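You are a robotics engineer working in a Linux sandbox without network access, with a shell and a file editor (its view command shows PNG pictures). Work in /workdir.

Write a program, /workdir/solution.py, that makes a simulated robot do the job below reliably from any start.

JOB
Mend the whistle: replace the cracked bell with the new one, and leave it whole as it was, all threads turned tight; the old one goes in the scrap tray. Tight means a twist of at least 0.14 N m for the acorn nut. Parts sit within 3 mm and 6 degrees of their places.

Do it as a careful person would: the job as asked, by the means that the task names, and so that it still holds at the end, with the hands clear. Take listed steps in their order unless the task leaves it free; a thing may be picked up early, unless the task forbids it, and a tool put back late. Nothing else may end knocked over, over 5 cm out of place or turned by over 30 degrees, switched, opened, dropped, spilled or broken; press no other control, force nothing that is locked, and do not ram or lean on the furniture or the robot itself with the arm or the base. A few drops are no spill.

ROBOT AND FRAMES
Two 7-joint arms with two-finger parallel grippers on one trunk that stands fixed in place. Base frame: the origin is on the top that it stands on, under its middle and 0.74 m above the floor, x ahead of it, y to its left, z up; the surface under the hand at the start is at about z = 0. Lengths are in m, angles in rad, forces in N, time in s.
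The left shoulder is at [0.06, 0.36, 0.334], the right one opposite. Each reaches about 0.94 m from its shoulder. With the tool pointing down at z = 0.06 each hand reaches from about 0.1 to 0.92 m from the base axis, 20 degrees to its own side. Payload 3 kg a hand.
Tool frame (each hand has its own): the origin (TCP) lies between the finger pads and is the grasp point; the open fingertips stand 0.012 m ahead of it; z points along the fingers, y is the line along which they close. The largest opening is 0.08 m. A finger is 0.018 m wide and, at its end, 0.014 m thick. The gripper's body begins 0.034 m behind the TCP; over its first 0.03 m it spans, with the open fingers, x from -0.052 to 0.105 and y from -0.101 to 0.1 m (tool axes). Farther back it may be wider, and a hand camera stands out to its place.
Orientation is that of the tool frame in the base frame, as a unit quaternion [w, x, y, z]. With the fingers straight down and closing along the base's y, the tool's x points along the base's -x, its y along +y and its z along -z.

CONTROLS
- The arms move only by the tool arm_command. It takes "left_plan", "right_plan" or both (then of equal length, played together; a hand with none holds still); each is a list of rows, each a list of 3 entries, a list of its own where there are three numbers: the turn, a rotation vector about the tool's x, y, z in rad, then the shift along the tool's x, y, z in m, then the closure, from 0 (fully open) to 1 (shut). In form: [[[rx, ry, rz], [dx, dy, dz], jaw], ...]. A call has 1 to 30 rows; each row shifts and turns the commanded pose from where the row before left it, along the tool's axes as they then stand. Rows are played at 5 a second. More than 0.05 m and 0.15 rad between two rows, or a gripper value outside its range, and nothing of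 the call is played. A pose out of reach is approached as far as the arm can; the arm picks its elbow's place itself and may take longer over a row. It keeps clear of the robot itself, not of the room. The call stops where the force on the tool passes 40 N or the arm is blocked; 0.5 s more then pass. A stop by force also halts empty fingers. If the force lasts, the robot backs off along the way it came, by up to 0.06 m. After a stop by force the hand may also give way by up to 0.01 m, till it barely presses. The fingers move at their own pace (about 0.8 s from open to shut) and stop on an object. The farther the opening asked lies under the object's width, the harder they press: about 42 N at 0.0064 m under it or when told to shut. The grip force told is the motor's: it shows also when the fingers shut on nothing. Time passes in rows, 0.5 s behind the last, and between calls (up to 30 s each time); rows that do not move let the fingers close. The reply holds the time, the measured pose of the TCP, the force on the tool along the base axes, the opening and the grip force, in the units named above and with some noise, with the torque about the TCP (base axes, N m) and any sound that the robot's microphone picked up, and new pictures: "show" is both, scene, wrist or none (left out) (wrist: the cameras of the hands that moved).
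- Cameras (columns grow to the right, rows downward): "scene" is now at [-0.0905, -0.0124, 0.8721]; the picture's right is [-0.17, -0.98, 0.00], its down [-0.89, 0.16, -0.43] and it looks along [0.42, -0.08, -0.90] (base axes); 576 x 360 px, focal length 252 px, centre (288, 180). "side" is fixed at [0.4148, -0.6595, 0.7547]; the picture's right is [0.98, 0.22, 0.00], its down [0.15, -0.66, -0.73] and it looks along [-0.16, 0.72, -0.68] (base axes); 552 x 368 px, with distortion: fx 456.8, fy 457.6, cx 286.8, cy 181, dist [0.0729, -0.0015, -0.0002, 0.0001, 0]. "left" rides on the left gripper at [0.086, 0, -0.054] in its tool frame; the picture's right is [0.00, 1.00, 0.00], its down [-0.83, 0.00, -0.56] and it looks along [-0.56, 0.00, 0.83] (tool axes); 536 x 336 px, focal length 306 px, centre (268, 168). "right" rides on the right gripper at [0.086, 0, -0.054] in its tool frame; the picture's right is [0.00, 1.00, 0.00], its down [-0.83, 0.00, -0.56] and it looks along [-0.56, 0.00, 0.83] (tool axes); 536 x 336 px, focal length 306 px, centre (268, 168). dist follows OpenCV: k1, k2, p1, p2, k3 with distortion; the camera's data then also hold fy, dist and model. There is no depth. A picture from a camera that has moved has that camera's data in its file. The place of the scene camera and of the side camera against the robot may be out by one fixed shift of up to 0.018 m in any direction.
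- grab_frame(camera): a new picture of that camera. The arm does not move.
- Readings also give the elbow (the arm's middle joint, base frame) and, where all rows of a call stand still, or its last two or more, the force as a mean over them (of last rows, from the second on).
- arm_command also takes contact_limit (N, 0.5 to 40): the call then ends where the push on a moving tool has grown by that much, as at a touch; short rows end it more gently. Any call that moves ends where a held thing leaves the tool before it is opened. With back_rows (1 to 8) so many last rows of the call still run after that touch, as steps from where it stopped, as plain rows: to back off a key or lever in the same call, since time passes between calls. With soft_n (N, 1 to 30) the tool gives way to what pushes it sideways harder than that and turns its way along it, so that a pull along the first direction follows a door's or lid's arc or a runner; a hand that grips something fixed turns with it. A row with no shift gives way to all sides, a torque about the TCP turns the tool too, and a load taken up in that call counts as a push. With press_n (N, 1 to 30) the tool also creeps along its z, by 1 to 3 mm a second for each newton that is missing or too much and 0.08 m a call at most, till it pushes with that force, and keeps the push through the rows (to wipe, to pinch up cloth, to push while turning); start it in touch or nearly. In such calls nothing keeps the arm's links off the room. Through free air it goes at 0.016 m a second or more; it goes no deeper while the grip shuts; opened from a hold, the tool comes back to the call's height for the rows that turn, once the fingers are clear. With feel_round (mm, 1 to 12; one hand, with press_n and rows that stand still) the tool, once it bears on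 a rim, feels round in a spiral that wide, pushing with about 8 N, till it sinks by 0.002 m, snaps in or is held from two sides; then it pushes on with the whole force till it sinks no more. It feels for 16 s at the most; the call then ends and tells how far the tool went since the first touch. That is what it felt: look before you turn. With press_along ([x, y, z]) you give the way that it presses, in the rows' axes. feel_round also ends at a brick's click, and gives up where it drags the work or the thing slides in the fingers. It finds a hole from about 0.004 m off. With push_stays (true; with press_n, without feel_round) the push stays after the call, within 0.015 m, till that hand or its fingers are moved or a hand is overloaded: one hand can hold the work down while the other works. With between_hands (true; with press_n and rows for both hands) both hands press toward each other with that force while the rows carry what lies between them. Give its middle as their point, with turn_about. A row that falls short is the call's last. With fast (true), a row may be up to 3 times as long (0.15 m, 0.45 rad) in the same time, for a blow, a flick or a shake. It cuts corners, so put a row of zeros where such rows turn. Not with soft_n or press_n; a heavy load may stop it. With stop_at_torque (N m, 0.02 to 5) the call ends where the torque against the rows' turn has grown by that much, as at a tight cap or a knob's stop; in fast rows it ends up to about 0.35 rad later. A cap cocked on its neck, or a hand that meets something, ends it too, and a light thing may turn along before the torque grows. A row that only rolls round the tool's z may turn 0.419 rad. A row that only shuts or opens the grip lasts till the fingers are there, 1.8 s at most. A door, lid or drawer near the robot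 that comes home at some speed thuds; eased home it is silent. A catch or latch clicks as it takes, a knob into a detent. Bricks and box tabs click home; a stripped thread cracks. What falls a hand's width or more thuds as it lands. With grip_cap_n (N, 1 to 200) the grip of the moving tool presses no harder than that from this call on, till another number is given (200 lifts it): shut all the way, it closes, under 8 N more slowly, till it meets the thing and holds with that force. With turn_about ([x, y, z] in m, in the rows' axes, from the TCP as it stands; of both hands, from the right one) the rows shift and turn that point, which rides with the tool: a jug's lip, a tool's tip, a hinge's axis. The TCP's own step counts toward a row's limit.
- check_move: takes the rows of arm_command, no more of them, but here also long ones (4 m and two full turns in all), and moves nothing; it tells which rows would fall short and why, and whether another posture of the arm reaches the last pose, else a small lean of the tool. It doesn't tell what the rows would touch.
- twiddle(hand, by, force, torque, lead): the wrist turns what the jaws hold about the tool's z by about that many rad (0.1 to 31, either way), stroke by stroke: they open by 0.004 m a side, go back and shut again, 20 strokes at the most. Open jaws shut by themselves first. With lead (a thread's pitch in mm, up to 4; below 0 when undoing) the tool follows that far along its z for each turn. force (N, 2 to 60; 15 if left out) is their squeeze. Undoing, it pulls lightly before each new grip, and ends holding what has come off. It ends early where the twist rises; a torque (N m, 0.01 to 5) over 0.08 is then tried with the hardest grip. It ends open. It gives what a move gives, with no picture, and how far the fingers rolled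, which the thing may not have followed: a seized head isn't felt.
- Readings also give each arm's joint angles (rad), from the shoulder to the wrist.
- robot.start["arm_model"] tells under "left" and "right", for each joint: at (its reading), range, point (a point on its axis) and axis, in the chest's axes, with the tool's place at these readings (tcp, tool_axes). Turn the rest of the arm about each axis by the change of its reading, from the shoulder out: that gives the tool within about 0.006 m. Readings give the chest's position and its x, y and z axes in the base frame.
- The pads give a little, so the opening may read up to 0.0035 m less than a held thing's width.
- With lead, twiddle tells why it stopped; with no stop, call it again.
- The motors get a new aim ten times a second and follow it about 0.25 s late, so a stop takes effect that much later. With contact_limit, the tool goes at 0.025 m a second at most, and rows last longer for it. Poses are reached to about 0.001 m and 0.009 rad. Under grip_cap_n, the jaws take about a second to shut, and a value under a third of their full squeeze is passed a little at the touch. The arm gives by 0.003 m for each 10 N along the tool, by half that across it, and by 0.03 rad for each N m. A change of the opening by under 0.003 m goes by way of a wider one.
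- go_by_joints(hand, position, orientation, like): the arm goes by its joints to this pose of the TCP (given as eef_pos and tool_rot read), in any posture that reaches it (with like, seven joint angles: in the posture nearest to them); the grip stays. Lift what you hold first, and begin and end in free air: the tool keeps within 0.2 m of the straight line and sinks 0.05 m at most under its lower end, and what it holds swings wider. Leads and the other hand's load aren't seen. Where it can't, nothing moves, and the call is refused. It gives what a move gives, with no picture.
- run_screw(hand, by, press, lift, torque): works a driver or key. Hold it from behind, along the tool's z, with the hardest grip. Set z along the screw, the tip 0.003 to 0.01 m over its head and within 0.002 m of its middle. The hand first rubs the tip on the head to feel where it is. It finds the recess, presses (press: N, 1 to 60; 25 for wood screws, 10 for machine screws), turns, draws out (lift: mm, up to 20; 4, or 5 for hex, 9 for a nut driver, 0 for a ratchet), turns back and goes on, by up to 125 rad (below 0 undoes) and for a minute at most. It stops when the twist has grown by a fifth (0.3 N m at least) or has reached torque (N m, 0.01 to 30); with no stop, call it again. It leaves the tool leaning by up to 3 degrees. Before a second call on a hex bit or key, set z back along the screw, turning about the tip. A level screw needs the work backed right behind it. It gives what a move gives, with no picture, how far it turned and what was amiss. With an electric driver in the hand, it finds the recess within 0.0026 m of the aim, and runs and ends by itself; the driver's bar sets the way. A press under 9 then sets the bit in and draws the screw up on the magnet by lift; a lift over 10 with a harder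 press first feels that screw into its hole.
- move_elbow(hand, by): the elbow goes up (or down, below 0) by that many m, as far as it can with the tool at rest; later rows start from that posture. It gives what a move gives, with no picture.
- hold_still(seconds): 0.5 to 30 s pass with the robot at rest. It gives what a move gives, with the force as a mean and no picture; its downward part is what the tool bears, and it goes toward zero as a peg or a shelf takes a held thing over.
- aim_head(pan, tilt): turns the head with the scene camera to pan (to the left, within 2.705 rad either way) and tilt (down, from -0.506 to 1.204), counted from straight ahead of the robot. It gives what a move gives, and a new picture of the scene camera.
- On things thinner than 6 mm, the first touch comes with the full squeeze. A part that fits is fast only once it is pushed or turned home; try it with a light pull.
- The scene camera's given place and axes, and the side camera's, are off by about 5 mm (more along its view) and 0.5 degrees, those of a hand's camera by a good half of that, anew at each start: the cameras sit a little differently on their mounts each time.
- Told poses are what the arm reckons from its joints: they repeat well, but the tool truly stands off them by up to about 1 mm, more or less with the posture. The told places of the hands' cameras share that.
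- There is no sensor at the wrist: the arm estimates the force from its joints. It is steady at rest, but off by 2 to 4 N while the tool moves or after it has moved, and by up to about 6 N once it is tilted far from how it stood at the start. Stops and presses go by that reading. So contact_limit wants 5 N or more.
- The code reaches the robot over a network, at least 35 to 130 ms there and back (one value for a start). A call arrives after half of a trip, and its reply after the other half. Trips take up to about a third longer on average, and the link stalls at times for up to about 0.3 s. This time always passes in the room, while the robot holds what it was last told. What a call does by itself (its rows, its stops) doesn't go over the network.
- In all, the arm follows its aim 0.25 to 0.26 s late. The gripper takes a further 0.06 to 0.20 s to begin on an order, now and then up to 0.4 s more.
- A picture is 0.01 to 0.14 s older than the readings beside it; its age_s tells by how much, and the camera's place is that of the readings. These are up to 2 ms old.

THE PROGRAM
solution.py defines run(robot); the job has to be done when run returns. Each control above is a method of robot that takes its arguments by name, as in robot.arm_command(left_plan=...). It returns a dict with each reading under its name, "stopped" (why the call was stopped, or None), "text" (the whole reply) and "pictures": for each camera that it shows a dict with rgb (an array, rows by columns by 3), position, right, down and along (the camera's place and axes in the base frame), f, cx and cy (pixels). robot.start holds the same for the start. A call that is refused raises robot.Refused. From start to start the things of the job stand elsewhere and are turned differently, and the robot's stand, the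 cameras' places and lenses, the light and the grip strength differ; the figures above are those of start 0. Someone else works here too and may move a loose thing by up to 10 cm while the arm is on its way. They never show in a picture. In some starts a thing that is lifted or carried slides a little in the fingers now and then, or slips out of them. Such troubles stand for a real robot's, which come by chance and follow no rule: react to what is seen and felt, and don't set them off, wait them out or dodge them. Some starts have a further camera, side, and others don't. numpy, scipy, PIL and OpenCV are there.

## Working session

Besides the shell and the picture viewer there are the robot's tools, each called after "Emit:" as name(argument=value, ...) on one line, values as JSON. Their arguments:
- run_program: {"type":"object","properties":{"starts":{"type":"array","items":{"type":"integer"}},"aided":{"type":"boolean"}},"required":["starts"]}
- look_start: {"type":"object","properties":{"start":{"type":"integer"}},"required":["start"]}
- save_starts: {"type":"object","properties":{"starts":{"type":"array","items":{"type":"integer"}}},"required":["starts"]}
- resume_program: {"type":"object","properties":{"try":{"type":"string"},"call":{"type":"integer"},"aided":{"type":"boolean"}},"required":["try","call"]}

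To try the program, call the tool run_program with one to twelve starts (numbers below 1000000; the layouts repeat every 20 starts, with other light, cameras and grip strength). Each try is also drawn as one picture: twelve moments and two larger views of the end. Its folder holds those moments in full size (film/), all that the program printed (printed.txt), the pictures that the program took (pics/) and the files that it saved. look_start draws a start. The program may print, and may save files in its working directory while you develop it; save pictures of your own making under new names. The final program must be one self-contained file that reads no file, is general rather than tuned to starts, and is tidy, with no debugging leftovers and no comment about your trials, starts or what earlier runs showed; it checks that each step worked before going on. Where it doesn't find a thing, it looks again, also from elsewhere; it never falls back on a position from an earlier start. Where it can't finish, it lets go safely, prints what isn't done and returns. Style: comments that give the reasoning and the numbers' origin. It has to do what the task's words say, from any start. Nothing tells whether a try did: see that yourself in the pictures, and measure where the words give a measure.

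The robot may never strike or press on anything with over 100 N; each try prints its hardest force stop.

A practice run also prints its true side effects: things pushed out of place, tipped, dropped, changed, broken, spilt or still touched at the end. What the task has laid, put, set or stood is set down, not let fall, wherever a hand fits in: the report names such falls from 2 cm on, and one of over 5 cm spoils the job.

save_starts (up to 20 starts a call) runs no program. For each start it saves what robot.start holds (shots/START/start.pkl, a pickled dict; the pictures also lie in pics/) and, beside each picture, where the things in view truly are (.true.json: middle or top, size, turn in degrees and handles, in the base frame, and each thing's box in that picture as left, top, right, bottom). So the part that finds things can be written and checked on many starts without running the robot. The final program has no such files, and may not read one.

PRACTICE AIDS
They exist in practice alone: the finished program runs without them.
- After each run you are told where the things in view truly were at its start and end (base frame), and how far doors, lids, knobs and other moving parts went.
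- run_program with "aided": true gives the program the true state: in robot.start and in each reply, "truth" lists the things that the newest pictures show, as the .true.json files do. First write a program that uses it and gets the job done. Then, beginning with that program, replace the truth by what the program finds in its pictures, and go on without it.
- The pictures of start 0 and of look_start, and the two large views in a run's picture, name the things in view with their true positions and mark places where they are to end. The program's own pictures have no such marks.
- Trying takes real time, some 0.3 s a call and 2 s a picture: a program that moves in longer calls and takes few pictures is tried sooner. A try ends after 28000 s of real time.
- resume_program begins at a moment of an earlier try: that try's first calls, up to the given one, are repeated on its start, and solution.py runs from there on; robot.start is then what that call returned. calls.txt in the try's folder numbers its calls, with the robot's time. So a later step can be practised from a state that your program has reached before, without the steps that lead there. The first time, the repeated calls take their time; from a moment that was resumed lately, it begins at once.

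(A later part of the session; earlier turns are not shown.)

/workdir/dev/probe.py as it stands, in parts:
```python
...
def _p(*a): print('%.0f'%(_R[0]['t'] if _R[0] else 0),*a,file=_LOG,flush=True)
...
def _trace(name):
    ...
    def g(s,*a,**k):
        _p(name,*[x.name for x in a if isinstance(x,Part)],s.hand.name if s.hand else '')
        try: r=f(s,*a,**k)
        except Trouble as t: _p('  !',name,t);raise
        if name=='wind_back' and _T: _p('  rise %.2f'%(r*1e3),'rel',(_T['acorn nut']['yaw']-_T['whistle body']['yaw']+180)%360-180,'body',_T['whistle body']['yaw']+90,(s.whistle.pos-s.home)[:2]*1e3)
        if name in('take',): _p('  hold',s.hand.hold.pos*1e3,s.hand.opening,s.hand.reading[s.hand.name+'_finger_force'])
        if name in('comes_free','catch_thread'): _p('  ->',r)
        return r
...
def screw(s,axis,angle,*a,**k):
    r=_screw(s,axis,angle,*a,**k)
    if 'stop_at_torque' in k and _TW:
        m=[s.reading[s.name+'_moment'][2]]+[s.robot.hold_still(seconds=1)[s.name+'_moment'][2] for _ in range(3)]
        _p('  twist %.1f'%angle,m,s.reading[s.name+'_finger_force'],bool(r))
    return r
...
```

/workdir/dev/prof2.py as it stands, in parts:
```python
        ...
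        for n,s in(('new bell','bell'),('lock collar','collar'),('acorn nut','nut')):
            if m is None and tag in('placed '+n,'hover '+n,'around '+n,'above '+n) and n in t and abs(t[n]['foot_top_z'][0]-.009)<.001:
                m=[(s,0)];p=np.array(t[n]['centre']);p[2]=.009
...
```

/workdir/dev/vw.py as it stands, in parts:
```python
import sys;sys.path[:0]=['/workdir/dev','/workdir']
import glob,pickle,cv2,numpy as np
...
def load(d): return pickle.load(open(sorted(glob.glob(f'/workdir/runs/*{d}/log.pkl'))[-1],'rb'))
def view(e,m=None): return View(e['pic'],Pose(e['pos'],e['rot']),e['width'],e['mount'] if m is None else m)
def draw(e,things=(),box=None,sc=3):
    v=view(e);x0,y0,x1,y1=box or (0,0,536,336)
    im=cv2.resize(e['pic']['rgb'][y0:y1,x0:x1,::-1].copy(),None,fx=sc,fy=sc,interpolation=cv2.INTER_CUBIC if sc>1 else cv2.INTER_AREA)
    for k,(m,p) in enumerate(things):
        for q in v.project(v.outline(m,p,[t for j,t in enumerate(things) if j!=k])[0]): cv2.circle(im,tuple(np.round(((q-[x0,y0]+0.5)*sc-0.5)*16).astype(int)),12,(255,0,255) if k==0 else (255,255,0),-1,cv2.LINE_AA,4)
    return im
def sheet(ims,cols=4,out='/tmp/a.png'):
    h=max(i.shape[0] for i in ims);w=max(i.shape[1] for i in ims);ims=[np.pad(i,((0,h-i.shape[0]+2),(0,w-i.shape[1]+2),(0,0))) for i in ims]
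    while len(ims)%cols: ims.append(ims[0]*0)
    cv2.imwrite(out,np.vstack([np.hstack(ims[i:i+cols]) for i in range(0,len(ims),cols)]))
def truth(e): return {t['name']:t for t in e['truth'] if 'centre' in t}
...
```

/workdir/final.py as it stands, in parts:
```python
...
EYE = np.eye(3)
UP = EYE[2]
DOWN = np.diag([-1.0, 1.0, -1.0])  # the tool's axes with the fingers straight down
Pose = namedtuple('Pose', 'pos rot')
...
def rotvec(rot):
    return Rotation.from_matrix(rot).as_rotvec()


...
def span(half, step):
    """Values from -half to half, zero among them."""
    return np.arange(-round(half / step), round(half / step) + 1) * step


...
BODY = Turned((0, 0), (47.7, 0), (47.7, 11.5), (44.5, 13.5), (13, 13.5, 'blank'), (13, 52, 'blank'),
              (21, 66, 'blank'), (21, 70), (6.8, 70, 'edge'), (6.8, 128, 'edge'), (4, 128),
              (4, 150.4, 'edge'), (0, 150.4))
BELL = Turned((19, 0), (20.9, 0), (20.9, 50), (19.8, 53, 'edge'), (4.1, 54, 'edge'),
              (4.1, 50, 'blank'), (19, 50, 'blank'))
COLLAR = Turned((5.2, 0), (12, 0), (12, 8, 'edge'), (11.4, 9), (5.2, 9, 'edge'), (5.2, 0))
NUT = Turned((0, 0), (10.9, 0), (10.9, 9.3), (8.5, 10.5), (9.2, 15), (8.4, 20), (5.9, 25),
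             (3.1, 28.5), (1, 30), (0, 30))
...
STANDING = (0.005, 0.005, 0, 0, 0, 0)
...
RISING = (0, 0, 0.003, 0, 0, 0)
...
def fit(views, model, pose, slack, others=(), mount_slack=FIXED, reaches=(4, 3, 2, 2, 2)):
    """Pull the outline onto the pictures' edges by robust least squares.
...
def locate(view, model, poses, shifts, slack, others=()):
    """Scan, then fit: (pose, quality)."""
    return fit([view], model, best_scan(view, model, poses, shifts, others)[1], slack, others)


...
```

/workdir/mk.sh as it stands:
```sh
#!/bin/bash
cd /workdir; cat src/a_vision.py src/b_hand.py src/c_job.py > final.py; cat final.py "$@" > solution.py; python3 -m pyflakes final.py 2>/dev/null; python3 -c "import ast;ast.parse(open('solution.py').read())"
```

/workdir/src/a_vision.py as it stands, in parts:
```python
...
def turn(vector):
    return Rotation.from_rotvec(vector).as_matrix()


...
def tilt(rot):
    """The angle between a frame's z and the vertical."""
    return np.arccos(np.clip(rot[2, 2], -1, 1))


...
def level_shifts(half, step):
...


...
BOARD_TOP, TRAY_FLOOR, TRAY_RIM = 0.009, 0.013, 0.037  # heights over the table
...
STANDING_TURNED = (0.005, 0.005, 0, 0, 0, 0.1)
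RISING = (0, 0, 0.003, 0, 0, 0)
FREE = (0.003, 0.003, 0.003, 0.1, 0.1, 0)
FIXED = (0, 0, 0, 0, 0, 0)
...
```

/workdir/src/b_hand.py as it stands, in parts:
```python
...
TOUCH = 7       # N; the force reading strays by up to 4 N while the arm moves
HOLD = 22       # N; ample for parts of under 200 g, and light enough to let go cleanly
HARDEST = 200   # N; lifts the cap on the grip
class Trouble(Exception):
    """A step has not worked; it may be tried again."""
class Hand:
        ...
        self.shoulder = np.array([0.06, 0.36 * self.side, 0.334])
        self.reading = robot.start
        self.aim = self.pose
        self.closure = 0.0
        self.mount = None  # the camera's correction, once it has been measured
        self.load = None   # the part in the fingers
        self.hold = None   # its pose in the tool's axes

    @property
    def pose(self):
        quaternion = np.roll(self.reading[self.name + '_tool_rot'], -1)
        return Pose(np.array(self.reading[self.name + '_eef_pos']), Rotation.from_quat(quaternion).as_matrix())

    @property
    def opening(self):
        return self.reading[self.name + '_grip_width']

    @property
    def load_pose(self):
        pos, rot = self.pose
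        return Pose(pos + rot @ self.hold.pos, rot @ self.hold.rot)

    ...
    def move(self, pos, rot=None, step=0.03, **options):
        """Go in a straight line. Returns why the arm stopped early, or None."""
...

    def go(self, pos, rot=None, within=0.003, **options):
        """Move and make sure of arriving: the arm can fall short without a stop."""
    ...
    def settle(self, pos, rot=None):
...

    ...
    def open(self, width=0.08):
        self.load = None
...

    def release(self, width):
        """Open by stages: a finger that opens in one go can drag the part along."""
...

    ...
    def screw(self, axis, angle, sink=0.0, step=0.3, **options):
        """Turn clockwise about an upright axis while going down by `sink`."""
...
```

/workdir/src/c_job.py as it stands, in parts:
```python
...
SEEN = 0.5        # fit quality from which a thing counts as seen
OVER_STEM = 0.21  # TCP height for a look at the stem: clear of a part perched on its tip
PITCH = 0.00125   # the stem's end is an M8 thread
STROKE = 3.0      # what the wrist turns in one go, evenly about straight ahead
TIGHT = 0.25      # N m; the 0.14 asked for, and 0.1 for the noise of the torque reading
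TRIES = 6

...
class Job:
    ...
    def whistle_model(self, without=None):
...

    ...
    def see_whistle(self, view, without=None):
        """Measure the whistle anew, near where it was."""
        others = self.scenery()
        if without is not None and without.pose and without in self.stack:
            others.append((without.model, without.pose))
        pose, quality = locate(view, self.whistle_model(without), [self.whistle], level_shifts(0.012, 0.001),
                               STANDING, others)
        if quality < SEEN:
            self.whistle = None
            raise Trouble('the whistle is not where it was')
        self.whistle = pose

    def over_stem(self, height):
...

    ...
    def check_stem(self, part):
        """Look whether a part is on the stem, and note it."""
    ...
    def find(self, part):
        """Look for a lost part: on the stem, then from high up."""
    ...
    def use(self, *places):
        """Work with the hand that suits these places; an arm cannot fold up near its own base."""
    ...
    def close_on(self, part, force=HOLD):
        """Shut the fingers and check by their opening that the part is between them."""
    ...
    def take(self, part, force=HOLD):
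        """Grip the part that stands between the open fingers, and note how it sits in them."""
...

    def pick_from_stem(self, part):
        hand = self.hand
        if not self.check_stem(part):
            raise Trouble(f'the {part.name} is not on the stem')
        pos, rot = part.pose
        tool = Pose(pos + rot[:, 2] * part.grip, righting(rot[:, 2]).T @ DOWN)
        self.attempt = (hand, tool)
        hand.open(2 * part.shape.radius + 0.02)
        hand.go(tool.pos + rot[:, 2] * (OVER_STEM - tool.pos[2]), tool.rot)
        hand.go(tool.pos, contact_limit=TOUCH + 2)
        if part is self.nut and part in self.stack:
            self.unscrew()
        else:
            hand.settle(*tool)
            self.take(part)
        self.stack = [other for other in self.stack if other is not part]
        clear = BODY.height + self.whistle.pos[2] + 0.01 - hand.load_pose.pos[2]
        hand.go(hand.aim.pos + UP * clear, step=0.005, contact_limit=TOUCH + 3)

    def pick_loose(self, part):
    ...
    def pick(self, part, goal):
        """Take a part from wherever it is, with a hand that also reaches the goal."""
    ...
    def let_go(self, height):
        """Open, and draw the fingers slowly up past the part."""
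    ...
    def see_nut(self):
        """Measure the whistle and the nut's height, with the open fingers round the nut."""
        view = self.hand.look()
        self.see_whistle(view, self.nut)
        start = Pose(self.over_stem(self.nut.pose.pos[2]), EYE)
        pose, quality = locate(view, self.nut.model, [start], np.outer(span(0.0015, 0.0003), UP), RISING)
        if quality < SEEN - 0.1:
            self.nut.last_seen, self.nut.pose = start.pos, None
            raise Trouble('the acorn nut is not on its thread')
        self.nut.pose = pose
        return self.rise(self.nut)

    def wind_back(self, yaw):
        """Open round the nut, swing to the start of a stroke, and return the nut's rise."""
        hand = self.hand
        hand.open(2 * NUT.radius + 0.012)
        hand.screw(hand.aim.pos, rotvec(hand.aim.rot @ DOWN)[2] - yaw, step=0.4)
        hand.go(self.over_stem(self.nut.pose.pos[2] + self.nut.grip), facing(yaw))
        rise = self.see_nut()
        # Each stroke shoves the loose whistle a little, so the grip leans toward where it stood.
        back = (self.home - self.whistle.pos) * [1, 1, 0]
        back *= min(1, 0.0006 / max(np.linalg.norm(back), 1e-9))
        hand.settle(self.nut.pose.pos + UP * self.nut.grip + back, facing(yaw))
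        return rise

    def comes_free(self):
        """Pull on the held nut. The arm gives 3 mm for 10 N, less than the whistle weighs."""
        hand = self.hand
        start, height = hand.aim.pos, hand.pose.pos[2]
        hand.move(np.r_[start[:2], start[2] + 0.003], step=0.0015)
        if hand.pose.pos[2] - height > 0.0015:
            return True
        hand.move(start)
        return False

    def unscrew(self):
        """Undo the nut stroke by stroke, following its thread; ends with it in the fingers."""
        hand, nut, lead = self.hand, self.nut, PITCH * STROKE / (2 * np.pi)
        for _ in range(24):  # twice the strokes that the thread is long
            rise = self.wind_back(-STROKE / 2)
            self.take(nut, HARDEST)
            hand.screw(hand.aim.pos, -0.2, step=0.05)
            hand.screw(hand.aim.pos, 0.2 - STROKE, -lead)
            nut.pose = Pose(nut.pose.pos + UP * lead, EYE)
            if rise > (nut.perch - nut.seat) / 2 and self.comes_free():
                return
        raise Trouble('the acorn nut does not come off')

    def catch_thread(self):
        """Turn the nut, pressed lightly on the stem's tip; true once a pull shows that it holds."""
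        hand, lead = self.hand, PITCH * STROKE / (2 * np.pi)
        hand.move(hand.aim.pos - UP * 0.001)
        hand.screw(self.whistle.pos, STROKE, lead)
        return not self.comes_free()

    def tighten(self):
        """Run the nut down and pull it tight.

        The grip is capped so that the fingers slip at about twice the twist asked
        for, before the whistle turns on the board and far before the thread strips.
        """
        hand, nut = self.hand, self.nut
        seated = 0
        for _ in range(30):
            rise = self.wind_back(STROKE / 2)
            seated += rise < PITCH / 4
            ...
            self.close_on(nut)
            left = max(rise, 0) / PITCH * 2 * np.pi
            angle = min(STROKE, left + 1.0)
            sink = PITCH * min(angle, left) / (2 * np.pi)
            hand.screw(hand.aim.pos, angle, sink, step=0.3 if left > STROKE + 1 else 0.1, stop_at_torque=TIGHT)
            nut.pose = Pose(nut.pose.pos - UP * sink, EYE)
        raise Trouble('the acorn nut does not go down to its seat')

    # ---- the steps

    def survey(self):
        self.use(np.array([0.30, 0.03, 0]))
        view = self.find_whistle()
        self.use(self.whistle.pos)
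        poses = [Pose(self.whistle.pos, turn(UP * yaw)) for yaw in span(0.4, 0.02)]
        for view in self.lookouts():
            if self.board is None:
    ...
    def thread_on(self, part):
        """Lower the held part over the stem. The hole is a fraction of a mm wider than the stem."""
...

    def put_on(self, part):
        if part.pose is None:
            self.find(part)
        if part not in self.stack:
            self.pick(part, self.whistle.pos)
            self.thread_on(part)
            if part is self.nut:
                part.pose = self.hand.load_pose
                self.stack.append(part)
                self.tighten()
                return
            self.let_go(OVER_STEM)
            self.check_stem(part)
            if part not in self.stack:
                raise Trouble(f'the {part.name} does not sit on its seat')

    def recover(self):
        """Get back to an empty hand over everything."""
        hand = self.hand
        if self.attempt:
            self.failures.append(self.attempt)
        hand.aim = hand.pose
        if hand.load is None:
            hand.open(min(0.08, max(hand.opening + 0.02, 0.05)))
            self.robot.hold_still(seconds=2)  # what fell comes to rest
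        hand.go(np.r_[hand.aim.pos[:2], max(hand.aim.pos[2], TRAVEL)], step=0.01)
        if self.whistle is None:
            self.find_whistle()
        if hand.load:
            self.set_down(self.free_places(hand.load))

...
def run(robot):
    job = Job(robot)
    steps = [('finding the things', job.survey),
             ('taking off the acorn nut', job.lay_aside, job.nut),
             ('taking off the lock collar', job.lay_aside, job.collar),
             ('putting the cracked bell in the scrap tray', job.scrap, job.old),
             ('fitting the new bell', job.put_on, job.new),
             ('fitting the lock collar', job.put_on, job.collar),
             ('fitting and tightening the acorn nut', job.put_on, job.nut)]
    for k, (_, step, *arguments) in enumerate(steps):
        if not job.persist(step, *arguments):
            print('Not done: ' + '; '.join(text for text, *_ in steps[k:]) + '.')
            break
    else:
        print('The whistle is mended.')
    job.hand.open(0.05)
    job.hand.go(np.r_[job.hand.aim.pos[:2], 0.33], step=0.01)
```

Emit:
run_program(starts=[0,2], aided=true)

```text
start 0: the program ran to its end; ended at 186 s after 170 calls; force stops 0; side effects: none; picture: runs/020_start0/film.png
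truly, at the start (base frame, m): new bell middle [0.321, 0.167, 0.036], turned 61.0 degrees; lock collar middle [0.36, 0.02, 0.147], turned -90.0 degrees; acorn nut middle [0.36, 0.02, 0.167], turned -90.0 degrees; cracked bell middle [0.36, 0.02, 0.116], turned -90.0 degrees; scrap tray top [0.35, -0.13, 0.013], turned 90.0 degrees; leaflet middle [0.584, -0.082, 0.133], turned -88.0 degrees; whistle body middle [0.36, 0.019, 0.085], turned -90.0 degrees; whistle board middle [0.35, 0.02, 0.005], turned -90.0 degrees
truly, at the end (base frame, m): new bell middle [0.321, 0.167, 0.036], turned 61.0 degrees; lock collar middle [0.359, 0.02, 0.147], turned -110.0 degrees; acorn nut middle [0.359, 0.02, 0.167], turned -120.0 degrees; cracked bell middle [0.359, 0.02, 0.116], turned -108.0 degrees; scrap tray top [0.35, -0.13, 0.013], turned 90.0 degrees; whistle body middle [0.359, 0.019, 0.085], turned -106.0 degrees; whistle board middle [0.35, 0.02, 0.005], turned -90.0 degrees; scrap tray middle [0.35, -0.13, 0.023], turned -90.0 degrees; leaflet middle [0.584, -0.082, 0.133], turned -88.0 degrees
5N:15/0 M-0.08 | 8N:8/0 M-0.10 | 12N:4/0 M-0.10 | 20N:-3/-2 M0.02 | 23N:-4/-7 M-0.02 | 24N:-6/-7 M0.08 | 42N:-11/-7 M-0.02
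-9:0.13 -10:-0.03 -11:0.04 -11:0.12 -11:0.08 -11:0.16 -11:0.00 -11:0.00 -11:0.06 -11:-0.03 -11:0.07 -11:0.22 -12:0.10 -12:0.23 -12:0.02 -13:0.20 -13:0.19 -14:0.22 -14:0.21 -13:-0.09 -14:0.10 -14:0.17

start 2: the program ran to its end; ended at 184 s after 171 calls; force stops 0; side effects: none; picture: runs/020_start2/film.png
truly, at the start (base frame, m): new bell middle [0.376, 0.206, 0.036], turned -106.0 degrees; lock collar middle [0.31, 0.07, 0.147], turned -90.0 degrees; acorn nut middle [0.31, 0.07, 0.167], turned -90.0 degrees; cracked bell middle [0.31, 0.07, 0.116], turned -90.0 degrees; scrap tray top [0.3, -0.08, 0.013], turned 90.0 degrees; leaflet middle [0.547, 0.078, 0.133], turned -82.0 degrees
truly, at the end (base frame, m): new bell middle [0.376, 0.206, 0.036], turned -106.0 degrees; lock collar middle [0.312, 0.07, 0.147], turned -94.0 degrees; acorn nut middle [0.312, 0.07, 0.167], turned -94.0 degrees; cracked bell middle [0.312, 0.07, 0.116], turned -92.0 degrees; scrap tray top [0.3, -0.08, 0.013], turned 90.0 degrees; whistle body middle [0.312, 0.07, 0.085], turned -91.0 degrees; whistle board middle [0.3, 0.07, 0.005], turned -90.0 degrees; scrap tray middle [0.3, -0.08, 0.023], turned -90.0 degrees; leaflet middle [0.547, 0.078, 0.133], turned -82.0 degrees
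5N:12/0 M-0.05 | 9N:6/0 M-0.05 | 14N:2/0 M0.08 | 20N:-2/0 M0.16 | 20N:-3/0 M0.04 | 20N:-3/0 M0.08 | 20N:-3/-2 M-0.04
0:0.02 0:0.12 0:0.15 0:0.14 -1:0.07 -1:0.08 -1:0.05 -1:0.00 -2:0.08 -2:0.01 -2:0.03 -2:0.09 -2:0.11 -2:0.06 -2:0.12 -2:0.15 -2:0.14 -2:0.12 -3:0.07 -3:0.10 -3:0.12 -3:0.08
```

```bash
cd /workdir && grep -E "rise|stop|calibrate|tighten|thread_on" runs/019_start8/dbg.txt | cut -c1-80 | sed -n '1,5p;19,40p'; python3 - <<'EOF'
import sys;sys.path[:0]=['/workdir/dev']
from vw import *
L=load('019_start8');ims=[]
for k in (70,72,73,74):
    e=L[k];t=truth(e);v=view(e);W=Pose(np.r_[t['new bell']['centre'][:2],.009],EYE);m=[(BODY,0),(BELL,.08),(COLLAR,.1344)]
    W,q=fit([v],m,W,STANDING);p,q2=locate(v,[(NUT,0)],[Pose(np.r_[W.pos[:2],t['acorn nut']['foot_top_z'][0]],EYE)],np.outer(span(.0015,.0003),UP),RISING);print(e['hand'],rotvec(e['rot']@DOWN),W.pos*1e3,q,p.pos*1e3,q2)
    ims.append(draw(e,[([(NUT,0)],p),(m,W)],(210,190,326,336) if k<74 else (210,120,326,266),3.6))
sheet(ims)
EOF
```

```text
10 calibrate right
26    fit #4 calibrate whistle body q 0.66 [210.1 -31.5  84.2] err [ 0.1 -0.5 -0
63   rise -0.01 rel 0.0 body 0.0 [-0.1 -0.2]
76   rise 0.34 rel 166.0 body 0.0 [ 0.1 -0.6]
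90   rise 0.93 rel -22.0 body 0.0 [ 0.  -0.6]
342    fit #44 calibrate whistle body q 0.78 [211.4 -32.4  84.2] err [ 0.4 -0.4 
374    stop [ 199.8 -177.6   56.1] stopped in row 7 (left hand): the force on th
418 thread_on new bell right
433    stop [212.5 -30.5 132.3] stopped in row 29 (right hand): the force on the
467 thread_on lock collar right
479    stop [211.6 -30.3 155.5] stopped in row 11 (right hand): the force on the
514 thread_on acorn nut right
525    stop [210.7 -29.9 172.5] stopped in row 6 (right hand): the force on the 
532 tighten right
545   rise 7.19 rel -63.0 body 0.0 [ 1.3 -0.3]
565   rise 6.64 rel 163.0 body 0.0 [ 1.7 -0. ]
583   rise 6.13 rel 27.0 body 0.0 [ 1.8 -0.4]
602   rise 5.74 rel -107.0 body 0.0 [ 1.7 -0.3]
621   rise 5.17 rel 118.0 body 0.0 [ 1.8 -0.7]
639   rise 4.73 rel -16.0 body 0.0 [ 1.8 -0.4]
658   rise 4.18 rel -151.0 body 0.0 [ 1.5 -0.6]
673   ! tighten the acorn nut is not on its thread
right [0.  0.  1.5] [211.85 -31.16   9.  ] 0.6128961480428259 [211.85 -31.16 157.47] 0.9025712548015273
right [-0.    0.01  1.5 ] [211.61 -31.04   9.  ] 0.5742802486393953 [211.61 -31.04 156.47] 0.6881507651673423
right [-0.   -0.01  1.5 ] [211.48 -30.86   9.  ] 0.5879552197043378 [211.48 -30.86 155.97] 0.3459850339662461
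right [ 0. -0.  0.] [212.04 -31.28   9.  ] 0.6306542353474833 [212.04 -31.28 156.52] 0.754417512437393
```

View /tmp/a.png

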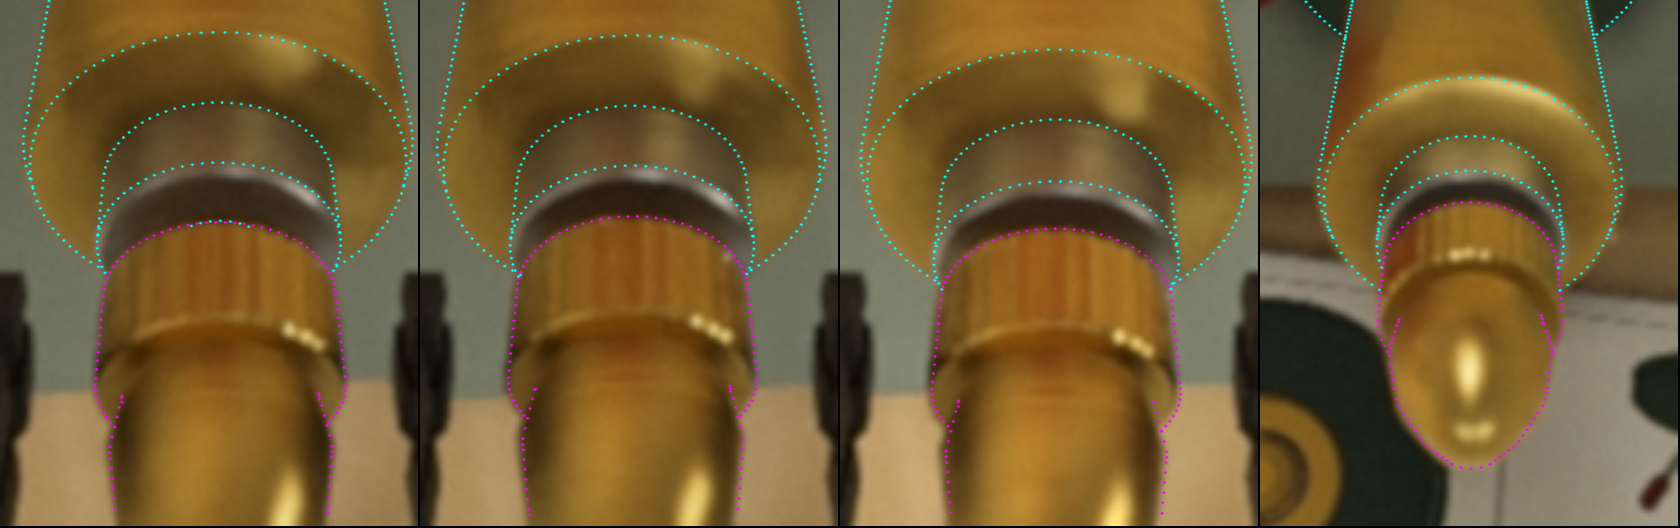

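```bash
cd /workdir && python3 - <<'EOF'
import re
s=open('src/a_vision.py').read()
s=s.replace("RISING = (0, 0, 0.003, 0, 0, 0)\n","LEANING = (0.005, 0.005, 0, 0.002, 0.002, 0)\nRISING = (0, 0.0005, 0.003, 0, 0, 0)\n")
open('src/a_vision.py','w').write(s)
s=open('src/c_job.py').read()
s=s.replace("""        pose, quality = locate(view, self.whistle_model(without), [self.whistle], level_shifts(0.012, 0.001),
                               STANDING, others)
        if quality < SEEN:
            self.whistle = None
            raise Trouble('the whistle is not where it was')
        self.whistle = pose
""","""        # The told pose of the camera is off by a few mrad, which shows as a lean of the whistle.
        # What counts is where its top is, so the lean is fitted too whenever the top is in sight.
        pose, quality = locate(view, self.whistle_model(without), [self.whistle], level_shifts(0.012, 0.001),
                               STANDING if self.hand.load else LEANING, others)
        if quality < SEEN - 0.1:
            self.whistle = None
            raise Trouble('the whistle is not where it was')
        self.whistle = Pose(np.r_[(pose.pos + pose.rot[:, 2] * BODY.height)[:2], BOARD_TOP], EYE)
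""")
s=s.replace("start = Pose(self.over_stem(self.nut.pose.pos[2]), EYE)","start = Pose(self.over_stem(self.nut.pose.pos[2]), turn(UP * self.hand.yaw))")
s=s.replace("        self.nut.pose = pose\n        return self.rise","        self.nut.pose = Pose(pose.pos, EYE)\n        return self.rise")
s=s.replace("rotvec(hand.aim.rot @ DOWN)[2] - yaw, step=0.4","hand.yaw - yaw, step=0.4")
a=s.index("    def comes_free");b=s.index("    # ---- the steps")
s=s[:a]+'''    def comes_free(self):
        """Pull on the held part a mm at a time, and give up well before the whistle (12 N) lifts."""
        hand = self.hand
        start, height = hand.aim.pos, hand.pose.pos[2]
        for k in range(1, 7):
            hand.move(start + UP * 0.001 * k)
            if hand.reading[hand.name + '_force'][2] < -6:
                break
        else:
            if hand.pose.pos[2] > height + 0.004:
                return True
        hand.move(start)
        return False

    def unscrew(self):
        """Undo the nut stroke by stroke, following its thread; ends with it in the fingers."""
        hand, nut = self.hand, self.nut
        for _ in range(26):  # twice the strokes that the thread is long
            rise = self.wind_back(-STROKE / 2)
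            self.take(nut, HARDEST)
            hand.screw(hand.aim.pos, -0.2, step=0.05)  # slowly while it breaks loose
            hand.screw(hand.aim.pos, 0.2 - STROKE, -LEAD)
            nut.pose = Pose(nut.pose.pos + UP * LEAD, EYE)
            if rise + LEAD > nut.perch - nut.seat - PITCH and self.comes_free():
                return
        raise Trouble('the acorn nut does not come off')

    def catch_thread(self):
        """Turn the nut, pressed lightly on the stem's tip; true once a pull shows that it holds."""
        hand = self.hand
        hand.move(hand.aim.pos - UP * 0.001)
        hand.screw(self.whistle.pos, STROKE, LEAD)
        return not self.comes_free()

    def tighten(self):
        """Run the nut down and pull it tight, with the fingers as a slipping clutch.

        The arm's torque reading strays by 0.1 N m, too much to stop on. But the pads
        slip on the knurl at about 0.012 N m for each N of grip, so the grip sets the twist.
        """
        hand, nut = self.hand, self.nut
        seated, rises = 0, []
        # The picture tells the height to about a stroke's worth, hence three strokes more.
        while seated < 3:
            rise = self.wind_back(STROKE / 2)
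            rises.append(rise)
            seated = seated + 1 if rise < LEAD else 0
            stalled = not seated and len(rises) > 3 and rises[-4] - rise < LEAD
            if len(rises) > 30:
                raise Trouble('the acorn nut does not go down to its seat')
            self.close_on(nut, HOLD if stalled else RUN_DOWN)
            sink = np.clip(rise, 0, LEAD)
            hand.screw(hand.aim.pos, STROKE, sink)
            nut.pose = Pose(nut.pose.pos - UP * sink, EYE)
        for _ in range(3):
            self.wind_back(0.3)
            self.close_on(nut, PULL_TIGHT)
            squeeze = hand.reading[hand.name + '_finger_force']
            if squeeze > HOLD:  # with grip to spare, press the whistle down so that it does not turn along
                hand.move(hand.aim.pos - UP * 0.0015)
            hand.screw(hand.aim.pos, 0.5, step=0.05)
        if squeeze * 0.012 < 0.14 or self.wind_back(0.0) > LEAD:
            raise Trouble('the acorn nut is not tight on its seat')

'''+s[b:]
s=s.replace("TIGHT = 0.25      # N m; the 0.14 asked for, and 0.1 for the noise of the torque reading\n","""LEAD = PITCH * STROKE / (2 * np.pi)
RUN_DOWN = 12     # N of grip: slips on the seated nut before the whistle turns
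PULL_TIGHT = 30   # N of grip: over twice the 0.14 N m asked for
""")
s=s.replace("""        if part is self.nut and part in self.stack:
            self.unscrew()
        else:
            hand.settle(*tool)
            self.take(part)
""","""        if part is self.nut and tilt(rot) < 0.05:
            self.unscrew()
        else:
            hand.settle(*tool)
            self.take(part)
            if not self.comes_free():
                hand.release(0.08)
                raise Trouble(f'the {part.name} sticks on the stem')
""")
a=s.index("    def put_on");b=s.index("    def recover")
s=s[:a]+'''    def put_on(self, part):
        if part.pose is None:
            self.find(part)
        if part not in self.stack:
            self.pick(part, self.whistle.pos)
            self.thread_on(part)
            self.let_go(OVER_STEM)
            self.check_stem(part)
        if part not in self.stack:
            raise Trouble(f'the {part.name} does not sit on its seat')

    def screw_on(self, nut):
        if nut.pose is None:
            self.find(nut)
        if nut in self.stack:
            self.use(self.whistle.pos)
            self.reach_round(nut)
        else:
            self.pick(nut, self.whistle.pos)
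            self.thread_on(nut)
            nut.pose = self.hand.load_pose
            self.stack.append(nut)
        self.tighten()
        self.hand.go(self.over_stem(OVER_STEM), step=0.01)

'''+s[b:]
s=s.replace("""    def pick_from_stem(self, part):
        hand = self.hand
""","""    def reach_round(self, part):
        \"\"\"Bring the open fingers down round a part that is on the stem, in line with it.\"\"\"
        hand = self.hand
""").replace("""        hand.go(tool.pos, contact_limit=TOUCH + 2)
        if part is self.nut and tilt(rot) < 0.05:
            self.unscrew()
        else:
            hand.settle(*tool)
""","""        hand.go(tool.pos, contact_limit=TOUCH + 2)
        hand.settle(tool.pos)

    def pick_from_stem(self, part):
        hand = self.hand
        self.reach_round(part)
        if part is self.nut and tilt(part.pose.rot) < 0.05:
            self.unscrew()
        else:
""").replace("job.put_on, job.nut","job.screw_on, job.nut")
open('src/c_job.py','w').write(s)
s=open('src/b_hand.py').read()
s=s.replace("""    @property
    def opening""","""    @property
    def yaw(self):
        return rotvec(self.aim.rot @ DOWN)[2]

    @property
    def opening""")
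open('src/b_hand.py','w').write(s)
s=open('dev/probe.py').read()
a=s.index("    if 'stop_at_torque' in k");b=s.index("    return r\nHand.screw")
s=s[:a]+"""    e=rotvec(s.pose.rot.T@s.aim.rot);d=(s.pose.pos-s.aim.pos)*1e3
    if np.linalg.norm(e)>0.03 or np.linalg.norm(d)>2.2: _p('  short stroke',np.degrees(e),d,s.reading[s.name+'_joint angles'])
"""+s[b:]
s=s.replace("_p('  ->',r)","_p('  ->',r,s.hand.reading[s.hand.name+'_force'])")
open('dev/probe.py','w').write(s)
EOF
cat > dev/sum.py <<'EOF'
import sys,glob,re,numpy as np,collections
# summary of a batch: events, then the lowest qualities and largest errors by kind of fit
Q=collections.defaultdict(list)
for f in sorted(glob.glob(f'/workdir/runs/{sys.argv[1]}_*/dbg.txt')):
    L=open(f).read().split('\n');n=f.split('/')[-2];r=[l for l in L if ' rise ' in l]
    print(n,'grip',next((l.split()[-1] for l in L if ' hold ' in l),''),'left' if any('calibrate left' in l for l in L) else '','short',sum('short stroke' in l for l in L),'|',' ; '.join(' '.join(l.split()[2:7:2]) for l in r[-5:]),r[-1][r[-1].index('['):] if r else '')
    for l in L:
        if '  ! ' in l and 'recover' not in l or ('stop' in l and "[] F" not in l and 'stopped ' not in l) : print('    ',l[:130])
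        m=re.match(r'\d+ +fit #(\d+) (\w+) (.*) q (\S+) \[.*?\] err \[(.*)\]',l)
        if m:
            e=np.array(m[5].split(),float);Q[m[2],m[3]].append((float(m[4]),np.hypot(*e[:2]),e[2],n[4:]+'#'+m[1]))
if len(sys.argv)>2:
  for k,v in sorted(Q.items()):
    good=sorted(x for x in v if x[1]<3);bad=sorted((x for x in v if x[1]>=3),reverse=True)
    print(*k,len(good),'low',[(x[0],x[3]) for x in good[:2]],'maxerr',max([(round(float(x[1]),1),x[3]) for x in good],default=''),'| off',[(x[0],int(x[1]),x[3]) for x in bad[:2]])
EOF
./mk.sh dev/probe.py
```

```text
(no output)
```

Emit:
run_program(starts=[3,8,1,4,5,6], aided=true)

```text
start 3: the program ran to its end; ended at 435 s after 358 calls; force stops 0; side effects: none; picture: runs/021_start3/film.png
truly, at the start (base frame, m): new bell middle [0.184, 0.168, 0.036], turned 73.0 degrees; lock collar middle [0.26, 0.07, 0.147], turned -90.0 degrees; acorn nut middle [0.26, 0.07, 0.167], turned -90.0 degrees; cracked bell middle [0.26, 0.07, 0.116], turned -90.0 degrees; scrap tray top [0.25, -0.08, 0.013], turned 90.0 degrees; leaflet middle [0.477, 0.027, 0.133], turned -93.0 degrees
truly, at the end (base frame, m): new bell middle [0.181, 0.162, 0.036], turned 77.0 degrees; lock collar middle [0.234, 0.281, 0.014], turned -55.0 degrees; acorn nut middle [0.292, 0.249, 0.024], turned -102.0 degrees; cracked bell middle [0.25, -0.084, 0.04], turned -88.0 degrees; scrap tray top [0.25, -0.08, 0.013], turned 90.0 degrees; whistle body middle [0.258, 0.067, 0.085], turned -88.0 degrees; whistle board middle [0.25, 0.07, 0.005], turned -90.0 degrees; scrap tray middle [0.25, -0.08, 0.023], turned -90.0 degrees; leaflet middle [0.477, 0.027, 0.133], turned -93.0 degrees
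Trouble: the new bell slipped out of the fingers.
Trouble: the right hand stopped 175 mm short of its aim.
Trouble: the right hand stopped 175 mm short of its aim.
Trouble: the right hand stopped 175 mm short of its aim.
Trouble: the right hand stopped 175 mm short of its aim.
Trouble: the right hand stopped 175 mm short of its aim.
Not done: fitting the new bell; fitting the lock collar; fitting and tightening the acorn nut.
Traceback (most recent call last):
  File "solution.py", line 1195, in run
    try: _run(robot)
         ~~~~^^^^^^^
  File "solution.py", line 1146, in run
    job.hand.go(np.r_[job.hand.aim.pos[:2], 0.33], step=0.01)
    ~~~~~~~~~~~^^^^^^^^^^^^^^^^^^^^^^^^^^^^^^^^^^^^^^^^^^^^^^
  File "solution.py", line 429, in go
    raise Trouble(f'the {self.name} hand stopped {miss * 1000:.0f} mm short of its aim')
<run_path>.Trouble: the right hand stopped 86 mm short of its aim

start 8: the program ran to its end; ended at 846 s after 601 calls; force stops 0; side effects: none; picture: runs/021_start8/film.png
truly, at the start (base frame, m): new bell middle [0.273, 0.135, 0.036], turned 79.0 degrees; lock collar middle [0.21, -0.03, 0.147], turned -90.0 degrees; acorn nut middle [0.21, -0.03, 0.167], turned -90.0 degrees; cracked bell middle [0.21, -0.03, 0.116], turned -90.0 degrees; scrap tray top [0.2, -0.18, 0.013], turned 90.0 degrees; leaflet middle [0.445, 0.035, 0.133], turned -99.0 degrees; scrap tray middle [0.2, -0.18, 0.023], turned -90.0 degrees
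truly, at the end (base frame, m): new bell middle [0.212, -0.031, 0.116], turned 77.0 degrees; lock collar middle [0.212, -0.031, 0.147], turned -95.0 degrees; acorn nut middle [0.212, -0.031, 0.167], turned 24.0 degrees; cracked bell middle [0.2, -0.168, 0.04], turned -89.0 degrees; scrap tray top [0.2, -0.18, 0.013], turned 90.0 degrees; whistle body middle [0.212, -0.032, 0.085], turned -91.0 degrees; whistle board middle [0.201, -0.03, 0.005], turned -90.0 degrees; leaflet middle [0.445, 0.035, 0.133], turned -99.0 degrees; scrap tray middle [0.2, -0.18, 0.023], turned -90.0 degrees
The whistle is mended.

start 1: the program ran to its end; ended at 702 s after 535 calls; force stops 0; side effects: none; picture: runs/021_start1/film.png
truly, at the start (base frame, m): new bell middle [0.323, 0.314, 0.036], turned 28.0 degrees; lock collar middle [0.36, 0.12, 0.147], turned -90.0 degrees; acorn nut middle [0.36, 0.12, 0.167], turned -90.0 degrees; cracked bell middle [0.36, 0.12, 0.116], turned -90.0 degrees; scrap tray top [0.35, -0.03, 0.013], turned 90.0 degrees; leaflet middle [0.587, 0.097, 0.133], turned -94.0 degrees; scrap tray middle [0.35, -0.03, 0.023], turned -90.0 degrees; whistle body middle [0.36, 0.119, 0.085], turned -90.0 degrees; whistle board middle [0.35, 0.12, 0.005], turned -90.0 degrees
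truly, at the end (base frame, m): new bell middle [0.359, 0.121, 0.116], turned 24.0 degrees; lock collar middle [0.359, 0.121, 0.147], turned -72.0 degrees; acorn nut middle [0.359, 0.121, 0.167], turned -6.0 degrees; cracked bell middle [0.349, -0.03, 0.04], turned -89.0 degrees; scrap tray top [0.35, -0.03, 0.013], turned 90.0 degrees; whistle body middle [0.359, 0.12, 0.085], turned -92.0 degrees; whistle board middle [0.35, 0.12, 0.005], turned -90.0 degrees; leaflet middle [0.587, 0.097, 0.133], turned -94.0 degrees; scrap tray middle [0.35, -0.03, 0.023], turned -90.0 degrees
The whistle is mended.

start 4: the program ran to its end; ended at 692 s after 526 calls; force stops 0; side effects: none; picture: runs/021_start4/film.png
truly, at the start (base frame, m): new bell middle [0.369, 0.185, 0.036], turned -175.0 degrees; lock collar middle [0.36, 0.02, 0.147], turned -90.0 degrees; acorn nut middle [0.36, 0.02, 0.167], turned -90.0 degrees; cracked bell middle [0.36, 0.02, 0.116], turned -90.0 degrees; scrap tray top [0.35, -0.13, 0.013], turned 90.0 degrees; leaflet middle [0.58, 0.047, 0.133], turned -94.0 degrees; scrap tray middle [0.35, -0.13, 0.023], turned -90.0 degrees; whistle body middle [0.36, 0.019, 0.085], turned -90.0 degrees; whistle board middle [0.35, 0.02, 0.005], turned -90.0 degrees
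truly, at the end (base frame, m): new bell middle [0.359, 0.02, 0.116], turned -120.0 degrees; lock collar middle [0.359, 0.02, 0.147], turned -103.0 degrees; acorn nut middle [0.359, 0.021, 0.167], turned -5.0 degrees; cracked bell middle [0.35, -0.128, 0.04], turned -88.0 degrees; scrap tray top [0.35, -0.13, 0.013], turned 90.0 degrees; whistle body middle [0.359, 0.02, 0.085], turned -90.0 degrees; whistle board middle [0.35, 0.02, 0.005], turned -90.0 degrees; leaflet middle [0.58, 0.047, 0.133], turned -94.0 degrees; scrap tray middle [0.35, -0.13, 0.023], turned -90.0 degrees
The whistle is mended.

start 5: the program ran to its end; ended at 574 s after 408 calls; force stops 0; side effects: none; picture: runs/021_start5/film.png
truly, at the start (base frame, m): new bell middle [0.349, 0.24, 0.036], turned 144.0 degrees; lock collar middle [0.36, 0.02, 0.147], turned -90.0 degrees; acorn nut middle [0.36, 0.02, 0.167], turned -90.0 degrees; cracked bell middle [0.36, 0.02, 0.116], turned -90.0 degrees; scrap tray top [0.35, -0.13, 0.013], turned 90.0 degrees; leaflet middle [0.585, 0.053, 0.133], turned -95.0 degrees
truly, at the end (base frame, m): new bell middle [0.361, 0.019, 0.116], turned 144.0 degrees; lock collar middle [0.361, 0.02, 0.148], turned -8.0 degrees; acorn nut middle [0.462, -0.074, 0.009], turned -44.0 degrees; cracked bell middle [0.349, -0.128, 0.04], turned -96.0 degrees; scrap tray top [0.35, -0.13, 0.013], turned 90.0 degrees; whistle body middle [0.362, 0.019, 0.085], turned -89.0 degrees; whistle board middle [0.35, 0.02, 0.005], turned -90.0 degrees; leaflet middle [0.585, 0.053, 0.133], turned -95.0 degrees; scrap tray middle [0.35, -0.13, 0.023], turned -90.0 degrees
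Trouble: the acorn nut slipped out of the fingers.
Trouble: the cracked bell does not stand where it was put.
Trouble: the lock collar is not where it was.
Trouble: the acorn nut is not where it was.
Trouble: the acorn nut is not where it was.
Trouble: the right hand has no way to handle the acorn nut there.
Trouble: the right hand has no way to handle the acorn nut there.
Trouble: the right hand has no way to handle the acorn nut there.
Trouble: the left hand has no way to handle the acorn nut there.
Not done: fitting and tightening the acorn nut.

start 6: the program ran to its end; ended at 500 s after 348 calls; force stops 0; side effects: none; picture: runs/021_start6/film.png
truly, at the start (base frame, m): new bell middle [0.369, 0.118, 0.036], turned 115.0 degrees; lock collar middle [0.36, -0.08, 0.147], turned -90.0 degrees; acorn nut middle [0.36, -0.08, 0.167], turned -90.0 degrees; cracked bell middle [0.36, -0.08, 0.116], turned -90.0 degrees; scrap tray top [0.35, -0.23, 0.013], turned 90.0 degrees; leaflet middle [0.573, -0.206, 0.133], turned -87.0 degrees; whistle body middle [0.36, -0.081, 0.085], turned -90.0 degrees; whistle board middle [0.35, -0.08, 0.005], turned -90.0 degrees
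truly, at the end (base frame, m): new bell middle [0.359, -0.079, 0.116], turned 115.0 degrees; lock collar middle [0.348, 0.009, 0.014], turned -93.0 degrees; acorn nut middle [0.276, 0.086, 0.024], turned -86.0 degrees; cracked bell middle [0.35, -0.229, 0.04], turned -88.0 degrees; scrap tray top [0.35, -0.23, 0.013], turned 90.0 degrees; whistle body middle [0.359, -0.08, 0.085], turned -88.0 degrees; whistle board middle [0.35, -0.08, 0.005], turned -90.0 degrees; leaflet middle [0.573, -0.206, 0.133], turned -87.0 degrees; scrap tray middle [0.35, -0.23, 0.023], turned -90.0 degrees
Trouble: the lock collar is not where it was.
Trouble: the right hand has no way to handle the lock collar there.
Trouble: the right hand has no way to handle the lock collar there.
Trouble: the right hand has no way to handle the lock collar there.
Trouble: the left hand has no way to handle the lock collar there.
Trouble: the left hand has no way to handle the lock collar there.
Not done: fitting the lock collar; fitting and tightening the acorn nut.
```

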